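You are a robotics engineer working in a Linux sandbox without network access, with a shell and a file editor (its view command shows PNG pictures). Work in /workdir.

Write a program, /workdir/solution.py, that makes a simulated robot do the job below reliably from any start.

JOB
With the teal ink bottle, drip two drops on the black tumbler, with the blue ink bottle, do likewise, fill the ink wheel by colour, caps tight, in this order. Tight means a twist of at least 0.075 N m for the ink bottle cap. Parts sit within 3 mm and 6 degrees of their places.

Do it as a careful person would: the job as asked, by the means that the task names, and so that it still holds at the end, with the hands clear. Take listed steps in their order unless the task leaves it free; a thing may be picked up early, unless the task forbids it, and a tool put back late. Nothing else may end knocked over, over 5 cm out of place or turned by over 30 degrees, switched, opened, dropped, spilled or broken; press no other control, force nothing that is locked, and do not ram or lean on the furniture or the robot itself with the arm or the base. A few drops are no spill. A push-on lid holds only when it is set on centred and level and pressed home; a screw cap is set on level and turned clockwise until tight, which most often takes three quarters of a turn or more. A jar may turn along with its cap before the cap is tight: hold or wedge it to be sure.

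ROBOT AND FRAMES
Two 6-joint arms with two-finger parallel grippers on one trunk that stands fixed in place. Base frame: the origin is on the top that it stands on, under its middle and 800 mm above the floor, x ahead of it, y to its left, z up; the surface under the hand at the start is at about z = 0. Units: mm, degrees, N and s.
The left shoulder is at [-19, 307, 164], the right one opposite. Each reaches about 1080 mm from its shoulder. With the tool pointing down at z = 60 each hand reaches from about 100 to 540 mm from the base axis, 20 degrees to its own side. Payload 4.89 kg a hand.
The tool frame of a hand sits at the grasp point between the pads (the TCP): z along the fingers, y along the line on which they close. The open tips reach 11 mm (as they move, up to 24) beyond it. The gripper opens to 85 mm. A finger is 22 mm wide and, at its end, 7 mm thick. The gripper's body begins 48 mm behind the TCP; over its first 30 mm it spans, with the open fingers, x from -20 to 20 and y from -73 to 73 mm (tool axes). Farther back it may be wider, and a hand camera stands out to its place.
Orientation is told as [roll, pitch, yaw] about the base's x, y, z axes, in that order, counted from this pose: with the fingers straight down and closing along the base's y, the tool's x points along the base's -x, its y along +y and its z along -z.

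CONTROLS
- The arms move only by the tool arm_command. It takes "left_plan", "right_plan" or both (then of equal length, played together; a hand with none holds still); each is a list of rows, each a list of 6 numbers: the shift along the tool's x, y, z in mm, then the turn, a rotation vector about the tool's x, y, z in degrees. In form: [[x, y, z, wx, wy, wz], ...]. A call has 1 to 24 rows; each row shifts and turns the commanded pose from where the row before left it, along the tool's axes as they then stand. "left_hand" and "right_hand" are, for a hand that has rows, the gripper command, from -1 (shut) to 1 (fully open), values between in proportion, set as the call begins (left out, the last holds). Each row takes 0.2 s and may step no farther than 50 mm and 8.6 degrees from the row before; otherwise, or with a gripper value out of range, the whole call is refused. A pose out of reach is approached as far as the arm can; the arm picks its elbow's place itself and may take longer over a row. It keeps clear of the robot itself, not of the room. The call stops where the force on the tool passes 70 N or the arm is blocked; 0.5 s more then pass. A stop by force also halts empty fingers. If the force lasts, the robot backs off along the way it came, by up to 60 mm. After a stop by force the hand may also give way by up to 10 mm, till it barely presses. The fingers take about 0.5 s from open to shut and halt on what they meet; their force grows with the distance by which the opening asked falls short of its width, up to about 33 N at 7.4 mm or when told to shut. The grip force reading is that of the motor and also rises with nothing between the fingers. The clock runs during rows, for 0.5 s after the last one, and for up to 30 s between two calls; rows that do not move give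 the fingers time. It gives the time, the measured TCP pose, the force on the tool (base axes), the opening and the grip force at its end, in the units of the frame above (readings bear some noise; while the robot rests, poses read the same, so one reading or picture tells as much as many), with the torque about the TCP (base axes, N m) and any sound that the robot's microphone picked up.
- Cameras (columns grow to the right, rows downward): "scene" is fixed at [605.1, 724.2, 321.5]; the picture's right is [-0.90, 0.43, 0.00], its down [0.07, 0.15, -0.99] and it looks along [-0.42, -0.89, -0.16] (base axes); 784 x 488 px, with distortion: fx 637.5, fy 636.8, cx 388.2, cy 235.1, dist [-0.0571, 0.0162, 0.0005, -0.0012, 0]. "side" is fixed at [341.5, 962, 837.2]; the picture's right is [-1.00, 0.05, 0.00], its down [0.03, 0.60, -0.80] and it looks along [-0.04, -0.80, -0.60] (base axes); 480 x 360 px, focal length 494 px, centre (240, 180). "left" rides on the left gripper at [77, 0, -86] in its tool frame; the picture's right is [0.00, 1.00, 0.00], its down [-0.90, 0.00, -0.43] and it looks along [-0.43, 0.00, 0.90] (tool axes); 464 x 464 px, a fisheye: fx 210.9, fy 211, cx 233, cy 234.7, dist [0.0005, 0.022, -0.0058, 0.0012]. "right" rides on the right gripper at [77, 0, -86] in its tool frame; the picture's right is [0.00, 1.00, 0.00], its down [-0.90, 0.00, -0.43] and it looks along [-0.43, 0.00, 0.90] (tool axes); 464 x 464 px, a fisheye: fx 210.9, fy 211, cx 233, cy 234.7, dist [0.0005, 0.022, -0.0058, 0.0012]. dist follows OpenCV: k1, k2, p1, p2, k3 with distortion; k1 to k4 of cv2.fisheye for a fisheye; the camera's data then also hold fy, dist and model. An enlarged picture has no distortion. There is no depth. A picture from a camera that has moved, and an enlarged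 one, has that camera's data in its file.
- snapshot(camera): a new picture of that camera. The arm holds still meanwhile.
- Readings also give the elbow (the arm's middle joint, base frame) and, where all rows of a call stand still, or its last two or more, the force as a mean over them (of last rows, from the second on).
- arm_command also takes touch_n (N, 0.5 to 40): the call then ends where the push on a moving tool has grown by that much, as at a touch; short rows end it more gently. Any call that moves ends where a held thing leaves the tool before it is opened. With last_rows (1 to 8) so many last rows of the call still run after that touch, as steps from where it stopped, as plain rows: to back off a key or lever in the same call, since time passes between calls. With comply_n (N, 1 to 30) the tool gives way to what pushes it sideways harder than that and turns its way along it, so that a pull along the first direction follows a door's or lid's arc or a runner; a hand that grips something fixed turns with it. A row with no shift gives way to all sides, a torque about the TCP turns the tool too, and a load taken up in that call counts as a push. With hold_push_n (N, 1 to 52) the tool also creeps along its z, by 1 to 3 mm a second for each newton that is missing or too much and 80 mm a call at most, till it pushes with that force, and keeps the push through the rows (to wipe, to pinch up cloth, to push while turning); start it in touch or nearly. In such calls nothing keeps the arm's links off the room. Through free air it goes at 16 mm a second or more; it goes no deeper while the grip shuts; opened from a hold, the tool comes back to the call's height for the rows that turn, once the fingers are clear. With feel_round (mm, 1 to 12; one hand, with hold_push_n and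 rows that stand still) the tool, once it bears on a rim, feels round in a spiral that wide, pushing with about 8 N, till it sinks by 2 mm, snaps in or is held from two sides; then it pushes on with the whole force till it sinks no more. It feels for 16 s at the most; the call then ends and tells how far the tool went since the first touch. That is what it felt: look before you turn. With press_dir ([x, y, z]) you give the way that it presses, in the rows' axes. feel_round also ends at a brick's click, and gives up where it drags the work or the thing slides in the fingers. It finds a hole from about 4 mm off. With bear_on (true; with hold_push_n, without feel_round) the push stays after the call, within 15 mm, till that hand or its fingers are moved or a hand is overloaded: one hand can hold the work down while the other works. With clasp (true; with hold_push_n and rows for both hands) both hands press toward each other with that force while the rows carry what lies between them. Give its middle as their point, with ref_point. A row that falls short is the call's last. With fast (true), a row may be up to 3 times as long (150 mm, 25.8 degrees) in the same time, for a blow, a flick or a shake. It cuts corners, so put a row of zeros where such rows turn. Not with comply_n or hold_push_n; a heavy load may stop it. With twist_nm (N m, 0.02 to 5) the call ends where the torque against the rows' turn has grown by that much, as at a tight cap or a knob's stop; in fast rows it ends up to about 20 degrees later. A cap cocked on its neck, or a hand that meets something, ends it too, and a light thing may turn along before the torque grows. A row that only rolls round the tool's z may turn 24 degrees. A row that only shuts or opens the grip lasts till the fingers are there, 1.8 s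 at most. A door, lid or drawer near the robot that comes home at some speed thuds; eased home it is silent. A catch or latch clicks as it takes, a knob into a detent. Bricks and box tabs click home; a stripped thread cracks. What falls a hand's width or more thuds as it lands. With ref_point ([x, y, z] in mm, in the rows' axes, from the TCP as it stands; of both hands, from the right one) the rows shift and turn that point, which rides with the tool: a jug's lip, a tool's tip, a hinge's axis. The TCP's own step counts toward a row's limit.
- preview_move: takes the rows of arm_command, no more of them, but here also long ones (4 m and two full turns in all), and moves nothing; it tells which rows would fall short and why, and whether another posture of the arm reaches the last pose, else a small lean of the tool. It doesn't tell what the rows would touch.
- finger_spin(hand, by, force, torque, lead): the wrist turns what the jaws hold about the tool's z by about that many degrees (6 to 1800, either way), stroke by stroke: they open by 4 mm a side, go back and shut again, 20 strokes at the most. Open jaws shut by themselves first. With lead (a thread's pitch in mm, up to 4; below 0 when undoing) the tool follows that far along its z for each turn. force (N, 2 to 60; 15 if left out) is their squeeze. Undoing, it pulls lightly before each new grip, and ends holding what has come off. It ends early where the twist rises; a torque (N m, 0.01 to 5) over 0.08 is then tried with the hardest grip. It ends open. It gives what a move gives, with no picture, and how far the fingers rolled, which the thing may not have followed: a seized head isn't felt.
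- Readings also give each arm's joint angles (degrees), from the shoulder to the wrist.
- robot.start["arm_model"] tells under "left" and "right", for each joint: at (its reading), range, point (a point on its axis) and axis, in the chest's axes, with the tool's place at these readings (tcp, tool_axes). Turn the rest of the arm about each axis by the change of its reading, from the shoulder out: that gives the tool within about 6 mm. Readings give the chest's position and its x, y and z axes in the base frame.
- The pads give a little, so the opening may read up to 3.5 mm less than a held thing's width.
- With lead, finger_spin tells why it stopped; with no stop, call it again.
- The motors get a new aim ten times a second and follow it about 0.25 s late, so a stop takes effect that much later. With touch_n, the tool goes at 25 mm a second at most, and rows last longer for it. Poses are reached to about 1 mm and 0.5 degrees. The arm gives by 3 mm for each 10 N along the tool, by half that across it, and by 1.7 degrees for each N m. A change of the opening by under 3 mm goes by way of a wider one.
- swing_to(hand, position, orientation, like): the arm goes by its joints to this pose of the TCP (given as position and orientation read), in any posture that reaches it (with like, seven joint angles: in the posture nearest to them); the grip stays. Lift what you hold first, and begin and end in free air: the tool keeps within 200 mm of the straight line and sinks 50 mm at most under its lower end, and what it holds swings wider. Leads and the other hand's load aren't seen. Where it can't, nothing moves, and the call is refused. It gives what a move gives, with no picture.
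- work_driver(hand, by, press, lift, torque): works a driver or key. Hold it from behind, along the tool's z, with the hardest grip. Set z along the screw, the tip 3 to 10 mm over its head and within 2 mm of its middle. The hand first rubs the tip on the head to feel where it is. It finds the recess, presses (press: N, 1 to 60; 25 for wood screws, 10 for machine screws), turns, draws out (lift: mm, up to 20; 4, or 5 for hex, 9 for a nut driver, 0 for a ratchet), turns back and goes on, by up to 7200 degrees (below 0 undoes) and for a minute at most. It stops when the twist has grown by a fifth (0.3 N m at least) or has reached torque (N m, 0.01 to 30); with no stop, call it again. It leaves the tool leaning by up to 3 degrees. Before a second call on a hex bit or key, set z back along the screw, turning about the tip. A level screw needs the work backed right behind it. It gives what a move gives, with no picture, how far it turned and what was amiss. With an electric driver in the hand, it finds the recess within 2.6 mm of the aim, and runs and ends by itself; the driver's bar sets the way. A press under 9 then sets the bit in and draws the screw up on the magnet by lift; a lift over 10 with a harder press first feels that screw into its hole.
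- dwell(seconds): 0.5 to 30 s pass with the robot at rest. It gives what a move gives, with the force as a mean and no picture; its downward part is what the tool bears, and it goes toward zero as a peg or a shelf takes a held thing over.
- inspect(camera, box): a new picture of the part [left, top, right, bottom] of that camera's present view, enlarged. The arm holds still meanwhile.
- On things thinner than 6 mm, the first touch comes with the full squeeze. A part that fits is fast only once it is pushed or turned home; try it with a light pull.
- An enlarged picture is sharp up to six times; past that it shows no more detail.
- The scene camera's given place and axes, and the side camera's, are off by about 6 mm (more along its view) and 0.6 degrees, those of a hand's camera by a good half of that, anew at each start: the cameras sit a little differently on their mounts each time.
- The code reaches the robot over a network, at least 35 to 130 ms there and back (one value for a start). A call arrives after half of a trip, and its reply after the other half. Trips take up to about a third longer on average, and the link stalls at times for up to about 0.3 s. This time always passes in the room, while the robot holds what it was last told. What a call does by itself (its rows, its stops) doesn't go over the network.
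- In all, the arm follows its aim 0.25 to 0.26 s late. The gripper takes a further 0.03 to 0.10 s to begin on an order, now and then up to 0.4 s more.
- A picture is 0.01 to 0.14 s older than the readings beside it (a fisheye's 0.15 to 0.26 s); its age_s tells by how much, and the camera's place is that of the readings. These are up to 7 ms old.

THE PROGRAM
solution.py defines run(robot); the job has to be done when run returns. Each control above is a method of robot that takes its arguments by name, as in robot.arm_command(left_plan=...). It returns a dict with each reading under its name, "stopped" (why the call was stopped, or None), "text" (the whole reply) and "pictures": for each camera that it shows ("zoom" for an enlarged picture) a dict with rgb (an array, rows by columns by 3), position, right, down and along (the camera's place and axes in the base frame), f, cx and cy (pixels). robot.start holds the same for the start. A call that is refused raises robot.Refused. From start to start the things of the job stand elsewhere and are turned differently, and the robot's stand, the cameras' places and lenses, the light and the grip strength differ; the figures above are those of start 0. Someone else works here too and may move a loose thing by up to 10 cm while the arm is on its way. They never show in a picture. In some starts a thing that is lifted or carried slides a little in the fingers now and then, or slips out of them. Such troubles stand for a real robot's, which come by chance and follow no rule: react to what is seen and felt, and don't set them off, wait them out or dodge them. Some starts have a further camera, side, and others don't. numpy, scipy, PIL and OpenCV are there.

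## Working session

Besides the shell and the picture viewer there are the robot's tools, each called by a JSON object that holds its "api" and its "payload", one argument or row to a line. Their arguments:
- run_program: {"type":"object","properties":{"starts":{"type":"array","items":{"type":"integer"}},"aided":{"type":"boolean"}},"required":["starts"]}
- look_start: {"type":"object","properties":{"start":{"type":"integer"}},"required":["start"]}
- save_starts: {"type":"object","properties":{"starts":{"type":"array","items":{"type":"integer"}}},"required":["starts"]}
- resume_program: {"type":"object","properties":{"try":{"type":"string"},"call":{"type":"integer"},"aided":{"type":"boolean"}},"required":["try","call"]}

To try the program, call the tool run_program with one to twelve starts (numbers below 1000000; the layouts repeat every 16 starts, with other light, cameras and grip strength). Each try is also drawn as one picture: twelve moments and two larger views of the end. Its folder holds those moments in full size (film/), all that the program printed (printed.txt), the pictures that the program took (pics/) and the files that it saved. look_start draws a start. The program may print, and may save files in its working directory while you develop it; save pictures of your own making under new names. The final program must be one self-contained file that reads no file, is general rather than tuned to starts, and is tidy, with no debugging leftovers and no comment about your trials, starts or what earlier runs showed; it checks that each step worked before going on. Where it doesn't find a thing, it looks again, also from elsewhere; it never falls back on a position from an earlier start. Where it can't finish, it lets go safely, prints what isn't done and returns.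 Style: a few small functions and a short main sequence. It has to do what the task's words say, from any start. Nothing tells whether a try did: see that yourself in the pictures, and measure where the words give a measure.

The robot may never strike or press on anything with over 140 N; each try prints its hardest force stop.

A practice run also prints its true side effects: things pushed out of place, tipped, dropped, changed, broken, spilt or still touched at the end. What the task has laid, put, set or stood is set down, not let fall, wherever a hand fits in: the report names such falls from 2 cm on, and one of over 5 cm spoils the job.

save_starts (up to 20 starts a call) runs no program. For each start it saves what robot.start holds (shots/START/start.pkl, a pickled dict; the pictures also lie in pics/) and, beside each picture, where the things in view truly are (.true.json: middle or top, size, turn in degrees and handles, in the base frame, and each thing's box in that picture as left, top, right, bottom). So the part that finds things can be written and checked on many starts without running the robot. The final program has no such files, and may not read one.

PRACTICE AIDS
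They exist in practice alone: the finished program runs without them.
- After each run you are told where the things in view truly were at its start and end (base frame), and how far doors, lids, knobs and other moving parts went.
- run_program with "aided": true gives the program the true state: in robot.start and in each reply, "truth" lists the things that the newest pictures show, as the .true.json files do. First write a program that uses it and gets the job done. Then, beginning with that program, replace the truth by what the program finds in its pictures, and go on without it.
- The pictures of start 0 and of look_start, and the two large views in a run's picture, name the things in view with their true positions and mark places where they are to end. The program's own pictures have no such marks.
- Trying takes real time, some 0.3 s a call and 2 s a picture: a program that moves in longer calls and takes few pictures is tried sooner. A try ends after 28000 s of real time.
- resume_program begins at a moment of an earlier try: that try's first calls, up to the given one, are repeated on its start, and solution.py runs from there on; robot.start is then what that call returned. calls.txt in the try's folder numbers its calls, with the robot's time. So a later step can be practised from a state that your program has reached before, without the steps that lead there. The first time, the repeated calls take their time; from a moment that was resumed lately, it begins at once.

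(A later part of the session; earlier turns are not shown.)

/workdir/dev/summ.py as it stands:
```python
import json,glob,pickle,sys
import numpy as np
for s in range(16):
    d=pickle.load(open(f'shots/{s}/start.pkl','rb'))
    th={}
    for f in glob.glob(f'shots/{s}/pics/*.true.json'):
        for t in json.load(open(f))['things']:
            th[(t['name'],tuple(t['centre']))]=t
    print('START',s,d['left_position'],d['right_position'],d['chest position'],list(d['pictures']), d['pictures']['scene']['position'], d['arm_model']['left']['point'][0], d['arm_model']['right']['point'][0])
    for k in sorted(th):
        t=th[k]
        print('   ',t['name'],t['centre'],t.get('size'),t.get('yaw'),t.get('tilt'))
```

View /workdir/view/scene0.png

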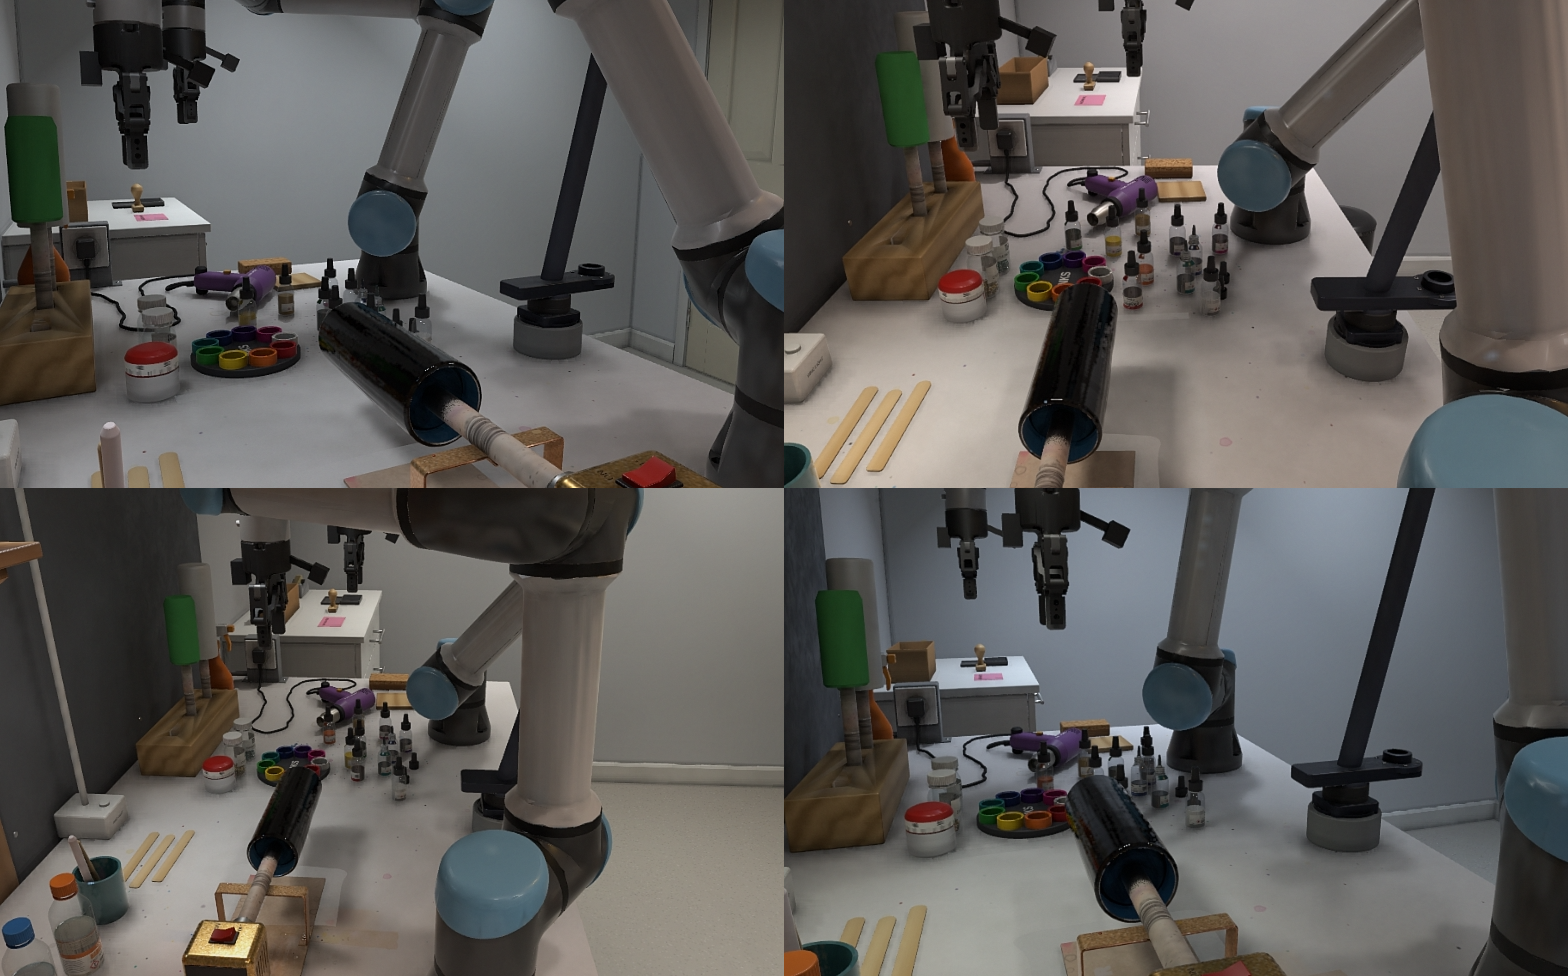

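View /workdir/view/side0.png

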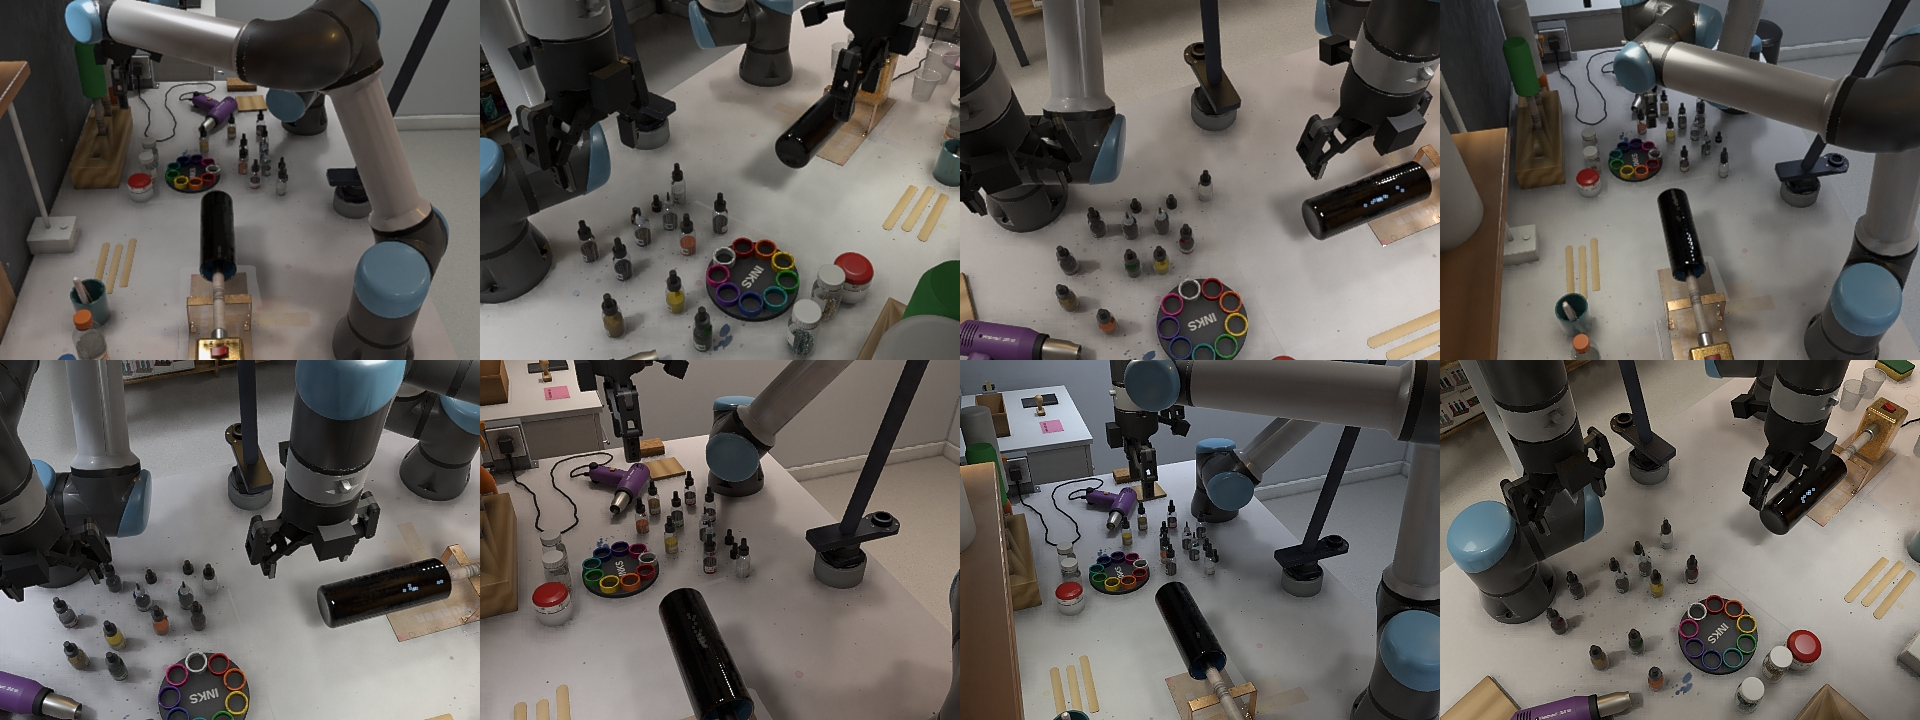

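{"api": "look_start", "payload": {
  "start": 2
}}

```text
time_s: 0.0
left_position: [388.7, -0.4, 354.1]
left_orientation: [0.0, 0.0, 0.0]
left_force: [-0.6, 0.4, -1.0]
left_moment: [0.0, -0.02, 0.02]
left_width: 85.5
left_grip_force: 0.1
left_joint angles: [37.5, 3.3, 0.0, 85.6, 88.9, 90.0, 37.4]
left_elbow: [73.7, 400.7, 588.6]
right_position: [297.1, -370.0, 367.9]
right_orientation: [0.0, -0.1, 0.0]
right_force: [-0.3, 0.0, -0.1]
right_moment: [0.01, -0.03, -0.01]
right_width: 85.3
right_grip_force: 0.1
right_joint angles: [-21.8, -39.8, 0.0, 112.1, 72.3, 89.9, -21.8]
right_elbow: [-191.9, -313.6, 489.6]
chest position: [0.1, 0.0, 164.1]
chest axes: [[1.0, 0.0, 0.0], [0.0, 1.0, 0.0], [0.0, 0.0, 1.0]]
pictures: runs/002_start2/pics/000_scene.png, runs/002_start2/pics/000_right.png, runs/002_start2/pics/000_left.png, runs/002_start2/pics/000_side.png
```

```bash
cd /workdir; python3 dev/summ.py | tail -n +140 | grep -v -E "lid|foam|trigger|dial" | awk '{$1=$1};1' | sed 's/ ink bottle//; s/\[29.0, 29.0, 86.0\]//; s/\[22.0, 21.0, 34.0\]//; s/\.0//g' | tr '\n' ';' | sed 's/START/\nSTART/g'
```

```text
green [282, -328, 43]  162 0;ink bottle cap [160, -182, 17]  -64 0;ink bottle cap [162, -233, 17]  -90 0;ink bottle cap [282, -328, 73]  162 0;ink bottle cap [299, -397, 73]  -106 0;ink bottle cap [380, -329, 73]  -92 0;orange [277, -208, 43]  -79 0;pink [204, -391, 43]  -164 0;purple [166, -299, 43]  -100 0;red [305, -148, 43]  -68 0;teal [215, -184, 43]  -45 0;white [185, -121, 43]  -85 0;yellow [380, -329, 43]  -92 0;
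START 9 [466.6, -88.4, 328.1] [304.5, -364, 283.5] [0.2, 0.2, 163.9] ['scene', 'right', 'left', 'side'] [348. 690.7 395.3] [60, 420, 0] [60, -420, 0];black tumbler [350, 135, 96] [75, 75, 217] 0 90;blue [215, -275, 43]  -69 0;green [361, -341, 43]  -106 0;ink bottle cap [159, -187, 17]  -80 0;ink bottle cap [166, -252, 17]  -89 0;ink bottle cap [244, -352, 73]  79 0;ink bottle cap [277, -287, 73]  -32 0;ink bottle cap [299, -397, 73]  -106 0;ink bottle cap [361, -341, 73]  -106 0;orange [276, -232, 43]  -65 0;pink [244, -352, 43]  79 0;purple [179, -327, 43]  2 0;red [297, -177, 43]  -90 0;teal [211, -204, 43]  -61 0;white [240, -142, 43]  -88 0;yellow [277, -287, 43]  -32 0;
START 10 [557.8, -59.9, 309.9] [253.3, -294, 327.8] [-0.1, -0.1, 164.1] ['scene', 'right', 'left', 'side'] [ 180.6 -857.2 414.9] [60, 420, 0] [60, -420, 0];black tumbler [350, 135, 96] [75, 75, 217] 0 90;blue [227, -276, 43]  -69 0;green [321, -343, 43]  80 0;ink bottle cap [162, -175, 17]  -90 0;ink bottle cap [178, -253, 17]  -88 0;ink bottle cap [294, -239, 73]  -122 0;ink bottle cap [321, -343, 73]  80 0;orange [390, -333, 43]  -44 0;pink [187, -413, 43]  -103 0;purple [157, -302, 43]  -97 0;red [279, -148, 43]  -98 0;teal [211, -201, 43]  -71 0;white [187, -132, 43]  -86 0;yellow [294, -239, 43]  -122 0;
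START 11 [387.3, -28.9, 342.9] [249.7, -297.6, 289.7] [0.1, 0, 164] ['scene', 'right', 'left', 'side'] [ 143.4 -827.9 299.6] [60, 420, 0] [60, -420, 0];black tumbler [350, 135, 96] [75, 75, 217] 0 90;blue [246, -271, 43]  -169 0;green [299, -329, 43]  -173 0;ink bottle cap [159, -188, 17]  -89 0;ink bottle cap [162, -233, 17]  -90 0;ink bottle cap [165, -308, 73]  -105 0;ink bottle cap [251, -320, 73]  98 0;ink bottle cap [283, -209, 73]  -87 0;ink bottle cap [299, -329, 73]  -173 0;orange [283, -209, 43]  -87 0;pink [165, -308, 43]  -105 0;purple [251, -320, 43]  98 0;red [307, -132, 43]  -96 0;teal [226, -210, 43]  -168 0;white [186, -119, 43]  -52 0;yellow [365, -324, 43]  -105 0;
START 12 [470.3, -63.6, 270.9] [350.6, -437.9, 265.7] [-0.2, -0.3, 163.9] ['scene', 'right', 'left', 'side'] [ 411.8 -1230.3 391.3] [60, 420, 0] [60, -420, 0];black tumbler [350, 135, 96] [75, 75, 217] 0 90;blue [206, -254, 43]  -70 0;green [290, -264, 43]  -96 0;heat gun switch [368, -563, 49] None None None;ink bottle cap [157, -229, 17]  -90 0;ink bottle cap [167, -173, 17]  -91 0;ink bottle cap [345, -324, 73]  -14 0;orange [274, -198, 43]  -85 0;pink [238, -409, 13]  -93 91;purple [207, -316, 43]  -89 0;red [297, -142, 43]  -142 0;teal [215, -200, 43]  -72 0;white [232, -142, 43]  -84 0;yellow [345, -324, 43]  -14 0;
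START 13 [472.6, -42.9, 277.9] [401.3, -500.6, 283.5] [0, -0.2, 163.8] ['scene', 'right', 'left', 'side'] [359.7 656.2 515.2] [60, 420, 0] [60, -420, 0];black tumbler [350, 135, 96] [75, 75, 217] 0 90;blue [245, -273, 43]  71 0;green [422, -329, 43]  163 0;heat gun switch [368, -563, 49] None None None;ink bottle cap [158, -179, 17]  -87 0;ink bottle cap [162, -233, 17]  -90 0;ink bottle cap [299, -397, 73]  -106 0;orange [264, -219, 43]  -79 0;pink [176, -394, 43]  95 0;purple [217, -331, 43]  -67 0;red [285, -165, 43]  113 0;teal [208, -203, 43]  -69 0;white [194, -87, 43]  -57 0;yellow [294, -274, 43]  -92 0;
START 14 [473.7, -30.1, 270.6] [515.5, -534.1, 273.6] [0.1, -0.1, 164.1] ['scene', 'right', 'left', 'side'] [375.8 687.6 539.9] [60, 420, 0] [60, -420, 0];black tumbler [350, 135, 96] [75, 75, 217] 0 90;blue [213, -272, 43]  -67 0;green [272, -333, 43]  30 0;ink bottle cap [163, -250, 17]  -86 0;ink bottle cap [167, -171, 17]  -91 0;orange [384, -341, 43]  -95 0;pink [221, -404, 43]  8 0;purple [216, -327, 43]  5 0;red [290, -178, 43]  -104 0;teal [216, -198, 43]  -72 0;white [215, -146, 43]  -102 0;white tumbler [675, -439, 285] [74, 74, 217] -90 2;yellow [293, -271, 43]  -122 0;
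START 15 [384.7, -54.2, 360.9] [223.8, -317.5, 371.3] [-0, -0, 163.9] ['scene', 'right', 'left', 'side'] [396.2 664. 363.2] [60, 420, 0] [60, -420, 0];black tumbler [350, 135, 96] [75, 75, 217] 0 90;blue [174, -297, 43]  -103 0;green [297, -340, 43]  -109 0;ink bottle cap [150, -234, 17]  -84 0;ink bottle cap [162, -175, 17]  -90 0;ink bottle cap [221, -362, 73]  148 0;ink bottle cap [246, -305, 73]  79 0;ink bottle cap [297, -340, 73]  -109 0;ink bottle cap [299, -397, 73]  -106 0;orange [293, -225, 43]  -48 0;pink [221, -362, 43]  148 0;purple [246, -305, 43]  79 0;red [300, -164, 43]  -71 0;teal [220, -217, 43]  179 0;white [207, -160, 43]  -71 0;yellow [348, -321, 43]  -98 0;
```

View /workdir/runs/002_start2/pics/000_side.png

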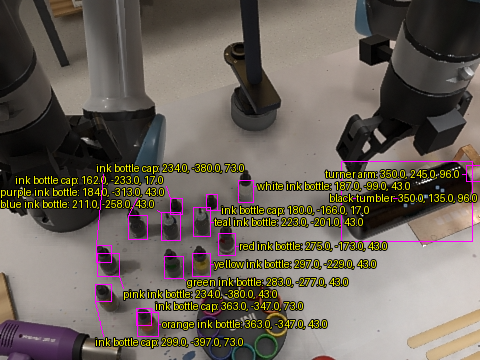

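```bash
cd /workdir; python3 -c "
import cv2,numpy as np
ims=[cv2.imread(f'shots/{s}/pics/000_right.png') for s in [6,7,11,12,13,15]]
ims=[cv2.resize(i,None,fx=1.4,fy=1.4,interpolation=cv2.INTER_CUBIC) for i in ims]
cv2.imwrite('view/r.png',np.vstack([np.hstack(ims[:3]),np.hstack(ims[3:])]))
"
```

```text
(no output)
```

View /workdir/view/r.png

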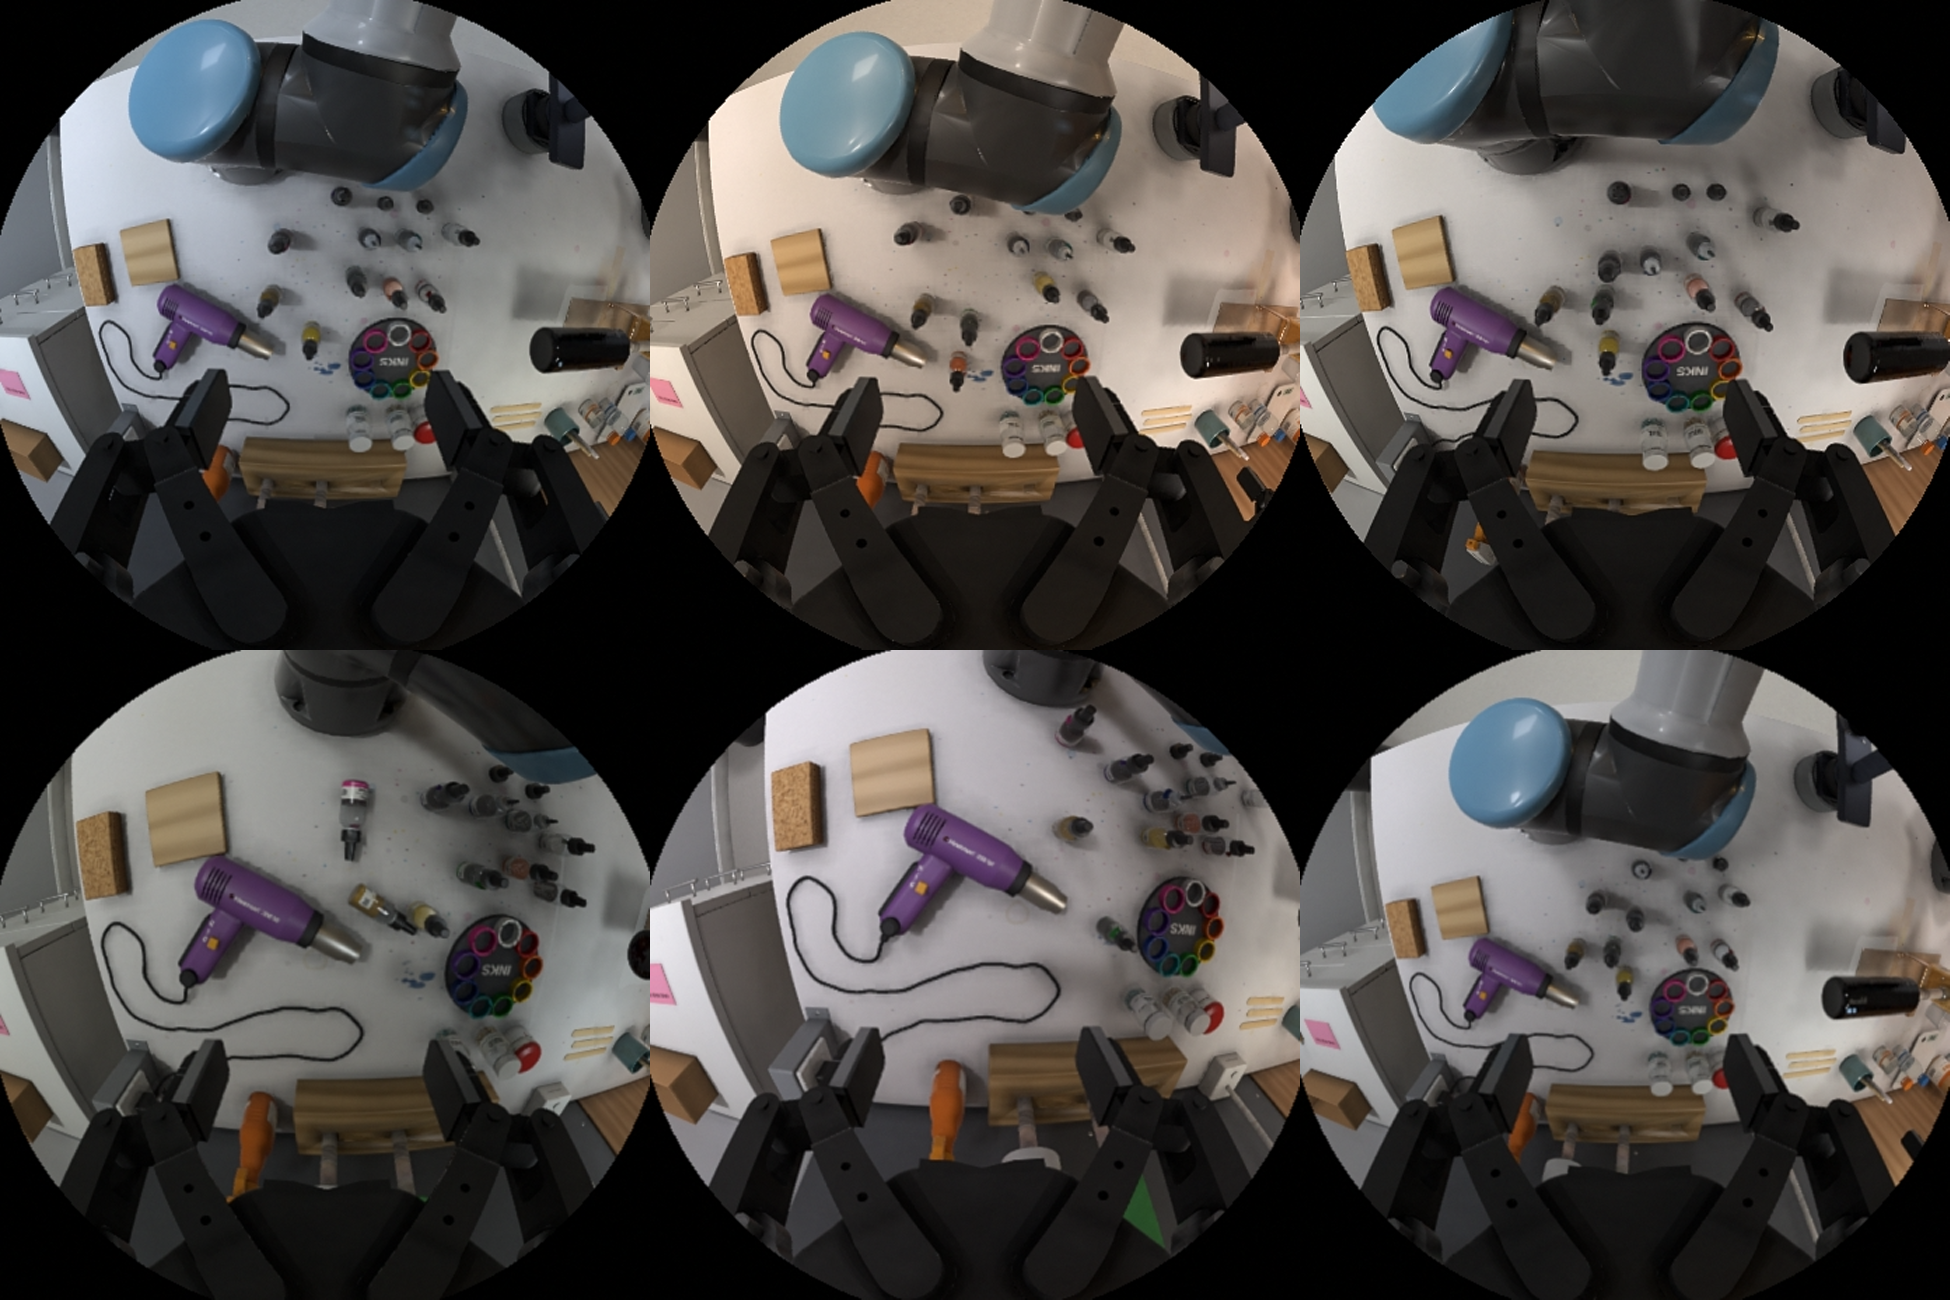

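```bash
cd /workdir; cat > dev/lib0.py <<'E'
import numpy as np, cv2, pickle, json
from scipy.spatial.transform import Rotation as Rot
R0 = np.diag([-1.0, 1.0, -1.0])
def rpy(o): return Rot.from_euler('xyz', o, degrees=True).as_matrix() @ R0
def to_rpy(R): return Rot.from_matrix(R @ R0).as_euler('xyz', degrees=True)
def rot(axis, deg):
    a=np.asarray(axis,float); return Rot.from_rotvec(a/np.linalg.norm(a)*np.radians(deg)).as_matrix()
Z=np.array([0,0,1.0])
class Bot:
    def __init__(s, robot):
        s.r=robot; s.last=robot.start
        s.cmd={h:s.pose(h) for h in ('left','right')}
    def pose(s,h): return np.array(s.last[h+'_position'],float), rpy(s.last[h+'_orientation'])
    def rows(s,a,b,step=45,turn=8.3):
        p0,R0_=a; p1,R1=b
        w=Rot.from_matrix(R0_.T@R1).as_rotvec(degrees=True)
        n=int(max(1,np.ceil(np.linalg.norm(p1-p0)/step),np.ceil(np.linalg.norm(w)/turn)))
        out=[];R=R0_
        dR=Rot.from_rotvec(w/n,degrees=True).as_matrix()
        for i in range(n):
            out.append([float(v) for v in (*(R.T@(p1-p0)/n),*(w/n))]); R=R@dR
        return out
    def move(s,h,p,R=None,width=None,step=45,turn=8.3,hold=0,quiet=False,**kw):
        p=np.array(p,float); R=s.cmd[h][1] if R is None else R
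        rows=s.rows(s.cmd[h],(p,R),step,turn)+[[0.0]*6]*hold
        for i in range(0,len(rows),24):
            a={h+'_plan':rows[i:i+24]}
            if width is not None: a[h+'_hand']=float(np.clip(width/42.5-1,-1,1))
            s.last=s.r.arm_command(**a,**kw)
            if s.last['stopped']: break
        s.cmd[h]=s.pose(h) if s.last['stopped'] else (p,R)
        if not quiet: s.show(h,p)
        return s.last
    def show(s,h,p=None):
        l=s.last
        print(h,'t',l['time_s'],'aim',None if p is None else np.round(p,1),'at',l[h+'_position'],l[h+'_orientation'],'F',l[h+'_force'],'M',l[h+'_moment'],'w',l[h+'_width'],'g',l[h+'_grip_force'],'q',l[h+'_joint angles'],'STOP '+str(l['stopped']) if l['stopped'] else '', {k:v for k,v in l.items() if not k.startswith(('left_','right_','chest')) and k not in ('text','pictures','truth','stopped','time_s','arm_model')})
    def grip(s,h,w,hold=1,**kw):
        return s.move(h,*s.cmd[h],width=w,hold=hold-1,**kw)
E
cat dev/lib0.py > solution.py; cat >> solution.py <<'E'
def run(robot):
    b=Bot(robot)
    b.move('right',[380,-560,330])
    print(b.last['text']); print(b.last.keys(), b.last['pictures'].keys())
    b.move('left',[400,-220,170],rpy([0,0,0]))
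    r=robot.snapshot(camera='left'); print(r['text'])
    r=robot.inspect(camera='left',box=[150,130,320,300]); print(r['text']); print({k:(v if k!='rgb' else v.shape) for k,v in r['pictures']['zoom'].items()})
    r=robot.inspect(camera='left',box=[150,0,320,170]); print(r['text'])
    b.move('left',[280,-230,150],rpy([0,0,0]))
    r=robot.snapshot(camera='left')
    r=robot.inspect(camera='left',box=[150,60,320,230])
    b.move('left',[400,-20,330],rpy([0,0,0]))
    r=robot.inspect(camera='side',box=[150,190,230,250]); print({k:(v if k!='rgb' else v.shape) for k,v in r['pictures']['zoom'].items()})
    r=robot.inspect(camera='side',box=[80,160,280,340])
    r=robot.inspect(camera='scene',box=[330,200,450,320])
    print(r['truth'])
E
```

```text
(no output)
```

{"api": "run_program", "payload": {
  "starts": [2],
  "aided": true
}}

```text
start 2: the program ran to its end; ended at 8 s after 12 calls; force stops 0; side effects: ink purple/cap is still touched; picture: runs/003_start2/film.png
truly, at the start (base frame, mm): teal ink bottle middle [223.0, -201.0, 43.0], turned -82.0 degrees; black tumbler middle [350.0, 135.0, 96.0], turned 0.0 degrees; blue ink bottle middle [211.0, -258.0, 43.0], turned -70.0 degrees; red ink bottle middle [275.0, -173.0, 43.0], turned 78.0 degrees; orange ink bottle middle [363.0, -347.0, 43.0], turned -89.0 degrees; yellow ink bottle middle [297.0, -229.0, 43.0], turned -81.0 degrees; green ink bottle middle [283.0, -277.0, 43.0], turned -88.0 degrees; purple ink bottle middle [184.0, -313.0, 43.0], turned -62.0 degrees; pink ink bottle middle [234.0, -380.0, 43.0], turned 95.0 degrees; white ink bottle middle [187.0, -99.0, 43.0], turned -85.0 degrees; ink bottle cap middle [180.0, -166.0, 17.0], turned -101.0 degrees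; ink bottle cap middle [162.0, -233.0, 17.0], turned -90.0 degrees; ink bottle cap middle [299.0, -397.0, 73.0], turned -106.0 degrees; ink bottle cap middle [234.0, -380.0, 73.0], turned 95.0 degrees; ink bottle cap middle [363.0, -347.0, 73.0], turned -89.0 degrees; turner arm middle [350.0, 245.0, 96.0], turned 0.0 degrees
truly, at the end (base frame, mm): teal ink bottle middle [223.0, -201.0, 43.0], turned -82.0 degrees; black tumbler middle [350.0, 135.0, 96.0], turned -180.0 degrees; blue ink bottle middle [211.0, -258.0, 43.0], turned -70.0 degrees; red ink bottle middle [275.0, -173.0, 43.0], turned 78.0 degrees; orange ink bottle middle [363.0, -347.0, 43.0], turned -89.0 degrees; yellow ink bottle middle [297.0, -229.0, 43.0], turned -81.0 degrees; green ink bottle middle [283.0, -277.0, 43.0], turned -88.0 degrees; purple ink bottle middle [188.0, -317.0, 44.0], turned -65.0 degrees; pink ink bottle middle [234.0, -380.0, 43.0], turned 95.0 degrees; white ink bottle middle [187.0, -99.0, 43.0], turned -85.0 degrees; ink bottle cap middle [180.0, -166.0, 17.0], turned -101.0 degrees; ink bottle cap middle [162.0, -233.0, 17.0], turned -90.0 degrees; ink bottle cap middle [299.0, -397.0, 73.0], turned -106.0 degrees; turner arm middle [350.0, 245.0, 96.0], turned -180.0 degrees; ink bottle cap middle [363.0, -347.0, 73.0], turned -89.0 degrees; heat gun switch middle [368.0, -563.0, 49.0], slid to 0.0 (shut 0.0, open 16.0)
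truly, parts that move: heat gun switch slides from 0 (shut) to 16 (open) mm: 0 at the start, 0 to 0 on the way, 0 at the end
241, 0.    ]), 'down': array([ 0.7847, -0.3245, -0.5281]), 'along': array([-0.488 ,  0.2018, -0.8492]), 'f': 2929.8, 'cx': 540.0, 'cy': -60.0, 'age_s': 0.083, 'rgb': (360, 480, 3)}
[{'name': 'teal ink bottle', 'centre': [223.0, -201.0, 43.0], 'size': [29.0, 29.0, 86.0], 'yaw': -82.0, 'tilt': 0, 'foot_top_z': [0.0, 86.0]}, {'name': 'black tumbler', 'centre': [350.0, 135.0, 96.0], 'size': [75.0, 75.0, 217.0], 'yaw': -180.0, 'tilt': 90, 'foot_top_z': [48.0, 143.0]}, {'name': 'blue ink bottle', 'centre': [211.0, -258.0, 43.0], 'size': [29.0, 29.0, 86.0], 'yaw': -70.0, 'tilt': 0, 'foot_top_z': [0.0, 86.0]}, {'name': 'red ink bottle', 'centre': [275.0, -173.0, 43.0], 'size': [29.0, 29.0, 86.0], 'yaw': 78.0, 'tilt': 0, 'foot_top_z': [0.0, 86.0]}, {'name': 'orange ink bottle', 'centre': [363.0, -347.0, 43.0], 'size': [29.0, 29.0, 86.0], 'yaw': -89.0, 'tilt': 0, 'foot_top_z': [0.0, 86.0]}, {'name': 'yellow ink bottle', 'centre': [297.0, -229.0, 43.0], 'size': [29.0, 29.0, 86.0], 'yaw': -81.0, 'tilt': 0, 'foot_top_z': [0.0, 86.0]}, {'name': 'green ink bottle', 'centre': [283.0, -277.0, 43.0], 'size': [29.0, 29.0, 86.0], 'yaw': -88.0, 'tilt': 0, 'foot_top_z': [0.0, 86.0]}, {'name': 'purple ink bottle', 'centre': [188.0, -317.0, 44.0], 'size': [29.0, 29.0, 86.0], 'yaw': -65.0, 'tilt': 6, 'foot_top_z': [-1.0, 88.0]}, {'name': 'pink ink bottle', 'centre': [234.0, -380.0, 43.0], 'size': [29.0, 29.0, 86.0], 'yaw': 95.0, 'tilt': 0, 'foot_top_z': [0.0, 86.0]}, {'name': 'white ink bottle', 'centre': [187.0, -99.0, 43.0], 'size': [29.0, 29.0, 86.0], 'yaw': -85.0, 'tilt': 0, 'foot_top_z': [0.0, 86.0]}, {'name': 'ink bottle cap', 'centre': [180.0, -166.0, 17.0], 'size':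 [22.0, 21.0, 34.0], 'yaw': -101.0, 'tilt': 0, 'foot_top_z': [0.0, 34.0]}, {'name': 'ink bottle cap', 'centre': [162.0, -233.0, 17.0], 'size': [22.0, 21.0, 34.0], 'yaw': -90.0, 'tilt': 0, 'foot_top_z': [0.0, 34.0]}, {'name': 'ink bottle cap', 'centre': [299.0, -397.0, 73.0], 'size': [22.0, 21.0, 34.0], 'yaw': -106.0, 'tilt': 0, 'foot_top_z': [56.0, 90.0]}, {'name': 'turner arm', 'centre': [350.0, 245.0, 96.0], 'size': [65.0, 65.0, 334.0], 'yaw': -180.0, 'tilt': 90, 'foot_top_z': [55.0, 137.0]}, {'name': 'ink bottle cap', 'centre': [363.0, -347.0, 73.0], 'size': [22.0, 21.0, 34.0], 'yaw': -89.0, 'tilt': 0, 'foot_top_z': [56.0, 90.0]}, {'name': 'heat gun switch', 'centre': [368.0, -563.0, 49.0], 'handles': [[368.0, -563.0, 52.0]], 'moves': 'slides', 'axis': [-0.87, 0.5, 0.0], 'now': 0.0, 'shut_open': [0.0, 16.0]}]
```

```bash
cd /workdir; ls runs/003_start2 runs/003_start2/*/; cut -c1-700 runs/003_start2/printed.txt | head -70; cat runs/003_start2/calls.txt | cut -c1-200
```

```text
runs/003_start2:
calls.txt
film
film.png
pics
printed.txt
solution.py

runs/003_start2/film/:
00_0s.png
01_0s.png
02_0s.png
03_6s.png
04_6s.png
05_6s.png
06_6s.png
07_6s.png
08_6s.png
09_8s.png
10_8s.png
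11_8s.png

runs/003_start2/pics/:
000_left.json
000_left.png
000_right.json
000_right.png
000_scene.json
000_scene.png
000_side.json
000_side.png
003_left.json
003_left.png
004_zoom.json
004_zoom.png
005_zoom.json
005_zoom.png
008_left.json
008_left.png
009_zoom.json
009_zoom.png
011_zoom.json
011_zoom.png
012_zoom.json
012_zoom.png
013_zoom.json
013_zoom.png
right t 2.8 aim [ 380. -560.  330.] at [345.3, -479.6, 346.1] [0.2, 0.0, -0.1] F [-0.5, 1.1, 1.1] M [-0.13, -0.03, -0.01] w 85.3 g 0.1 q [-39.4, -32.4, 0.0, 112.8, 80.2, 89.8, -39.3] STOP stopped in row 5 (right hand): the arm was blocked (upper arm on something outside); the commanded pose is now the measured one {"right joints allow a turn about the tool's z of": [210.0, -130.0], 'the right upper arm leant on something, up to 124 N': '', 'hardest press of base, trunk or arm so far': '71 N', 'stops so far': 1, 'stopped in row 5 (right hand)': 'the arm was blocked (upper arm on something outside); the commanded pose is now the measured one'}
time_s: 2.8
left_position: [388.8, -0.4, 354.2]
left_orientation: [0.0, 0.0, 0.0]
left_force: [-0.6, 0.0, 0.5]
left_moment: [0.01, -0.02, -0.01]
left_width: 85.5
left_grip_force: 0.1
left_joint angles: [37.4, 3.3, 0.0, 85.5, 88.9, 90.0, 37.4]
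left_elbow: [76.3, 400.0, 589.1]
right_position: [345.3, -479.6, 346.1]
right_orientation: [0.2, 0.0, -0.1]
right_force: [-0.5, 1.1, 1.1]
right_moment: [-0.13, -0.03, -0.01]
right_width: 85.3
right_grip_force: 0.1
right_joint angles: [-39.4, -32.4, 0.0, 112.8, 80.2, 89.8, -39.3]
right_elbow: [-110.2, -271.8, 522.4]
right joints allow a turn about the tool's z of: [210.0, -130.0]
the right upper arm leant on something, up to 124 N
chest position: [0.2, 0.0, 164.1]
chest axes: [[1.0, 0.0001, 0.0003], [-0.0001, 1.0, -0.0005], [-0.0003, 0.0005, 1.0]]
hardest press of base, trunk or arm so far: 71 N
stops so far: 1
stopped in row 5 (right hand): the arm was blocked (upper arm on something outside); the commanded pose is now the measured one
dict_keys(['stopped', 'text', 'time_s', 'left_position', 'left_orientation', 'left_force', 'left_moment', 'left_width', 'left_grip_force', 'left_joint angles', 'left_elbow', 'right_position', 'right_orientation', 'right_force', 'right_moment', 'right_width', 'right_grip_force', 'right_joint angles', 'right_elbow', "right joints allow a turn about the tool's z of", 'the right upper arm leant on something, up to 124 N', 'chest position', 'chest axes', 'hardest press of base, trunk or arm so far', 'stops so far', 'stopped in row 5 (right hand)', 'truth', 'pictures']) dict_keys([])
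left t 4.7 aim [ 400. -220.  170.] at [400.0, -220.3, 171.5] [0.2, 0.0, 0.0] F [0.6, -0.5, 0.3] M [0.01, -0.01, 0.03] w 85.5 g 0.1 q [51.4, 33.7, 0.0, 71.7, 105.2, 90.1, 51.4]  {"left joints allow a turn about the tool's z of": [220.0, -120.0], 'the right upper arm leant on something, up to 30 N': '', 'hardest press of base, trunk or arm so far': '71 N', 'stops so far': 1}
taken
2.36 times; it has an f, cx and cy of its own
{'position': array([ 323. , -220.4,  256.2]), 'right': array([-7.0e-04,  1.0e+00,  1.9e-03]), 'down': array([ 9.024e-01, -3.000e-04,  4.307e-01]), 'along': array([ 0.4307,  0.002 , -0.9024]), 'f': 497.2, 'cx': 225.7, 'cy': 290.5, 'age_s': 0.227, 'rgb': (464, 464, 3)}
0.51 times; it has an f, cx and cy of its own
left t 6.1 aim [ 280. -230.  150.] at [279.3, -229.2, 150.1] [0.0, -0.2, 0.0] F [0.5, 0.3, 1.4] M [0.0, 0.0, 0.0] w 85.5 g 0.0 q [60.1, 29.2, 0.0, 82.3, 111.5, 90.2, 60.1]  {"left joints allow a turn about the tool's z of": [230.0, 0.0], 'the right upper arm leant on something, up to 28 N': '', 'hardest press of base, trunk or arm so far': '71 N', 'stops so far': 1}
left t 8.2 aim [400. -20. 330.] at [399.6, -19.9, 329.9] [-0.3, 0.0, 0.0] F [-0.6, 0.9, -0.4] M [-0.05, 0.04, 0.03] w 85.5 g 0.1 q [38.3, 6.3, 0.0, 85.8, 92.3, 89.8, 38.3]  {"left joints allow a turn about the tool's z of": [210.0, -130.0], 'the right upper arm leant on something, up to 28 N': '', 'hardest press of base, trunk or arm so far': '71 N', 'stops so far': 1}
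{'position': array([ 627.6, -294.3,  834.3]), 'right': array([0.3822, 0.9241, 0.    ]), 'down': array([ 0.7847, -0.3245, -0.5281]), 'along': array([-0.488 ,  0.2018, -0.8492]), 'f': 2929.8, 'cx': 540.0, 'cy': -60.0, 'age_s': 0.083, 'rgb': (360, 480, 3)}
[{'name': 'teal ink bottle', 'centre': [223.0, -201.0, 43.0], 'size': [29.0, 29.0, 86.0], 'yaw': -82.0, 'tilt': 0, 'foot_top_z': [0.0, 86.0]}, {'name': 'black tumbler', 'centre': [350.0, 135.0, 96.0], 'size': [75.0, 75.0, 217.0], 'yaw': -180.0, 'tilt': 90, 'foot_top_z': [48.0, 143.0]}, {'name': 'blue ink bottle', 'centre': [211.0, -258.0, 43.0], 'size': [29.0, 29.0, 86.0], 'yaw': -70.0, 'tilt': 0, 'foot_top_z': [0.0, 86.0]}, {'name': 'red ink bottle', 'centre': [275.0, -173.0, 43.0], 'size': [29.0, 29.0, 86.0], 'yaw': 78.0, 'tilt': 0, 'foot_top_z': [0.0, 86.0]}, {'name': 'orange ink bottle', 'centre': [363.0, -347.0, 43.0], 'size': [29.0, 29.0, 86.0], 'yaw': -89.0, 'tilt': 0, 'foot_top_z': [
1 2.8 s arm_command
2 4.7 s arm_command
3 4.8 s snapshot
4 4.9 s inspect
5 4.9 s inspect
6 6.1 s arm_command
7 6.2 s snapshot
8 6.2 s inspect
9 8.2 s arm_command
10 8.3 s inspect
11 8.3 s inspect
12 8.4 s inspect
```

View /workdir/runs/003_start2/film.png

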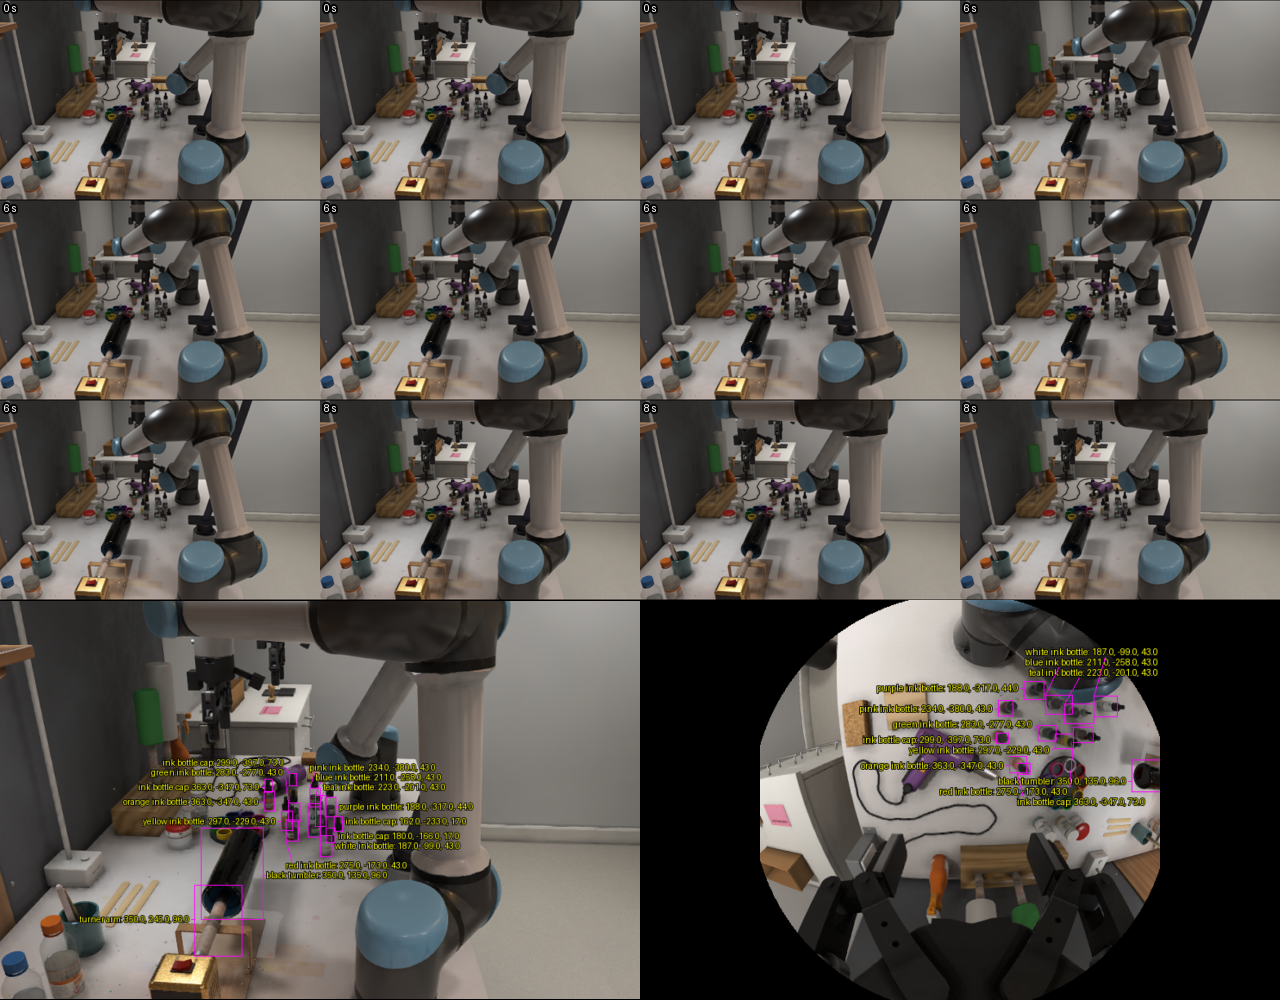

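```bash
cd /workdir; cat > dev/mont.py <<'E'
import cv2,numpy as np,sys,glob
# usage: mont.py out cols size files...
out,cols,size=sys.argv[1],int(sys.argv[2]),int(sys.argv[3])
ims=[]
for f in sys.argv[4:]:
    i=cv2.imread(f); s=size/i.shape[1]
    i=cv2.resize(i,None,fx=s,fy=s,interpolation=cv2.INTER_CUBIC if s>1 else cv2.INTER_AREA)
    i=cv2.resize(i,(size,i.shape[0]))
    cv2.putText(i,f.split('/')[-3][:14]+'/'+f.split('/')[-1][:-4] if f.count('/')>1 else f,(3,12),0,0.4,(0,255,255),1)
    ims.append(i)
while len(ims)%cols: ims.append(np.zeros((1,size,3),np.uint8))
rows=[]
for k in range(0,len(ims),cols):
    h=max(i.shape[0] for i in ims[k:k+cols])
    rows.append(np.hstack([np.pad(i,((0,h-i.shape[0]),(0,0),(0,0))) for i in ims[k:k+cols]]))
cv2.imwrite(out,np.vstack(rows))
E
python3 dev/mont.py view/a.png 3 600 runs/003_start2/pics/0{03_left,04_zoom,05_zoom,08_left,09_zoom,11_zoom,12_zoom,13_zoom}.png
```

```text
(no output)
```

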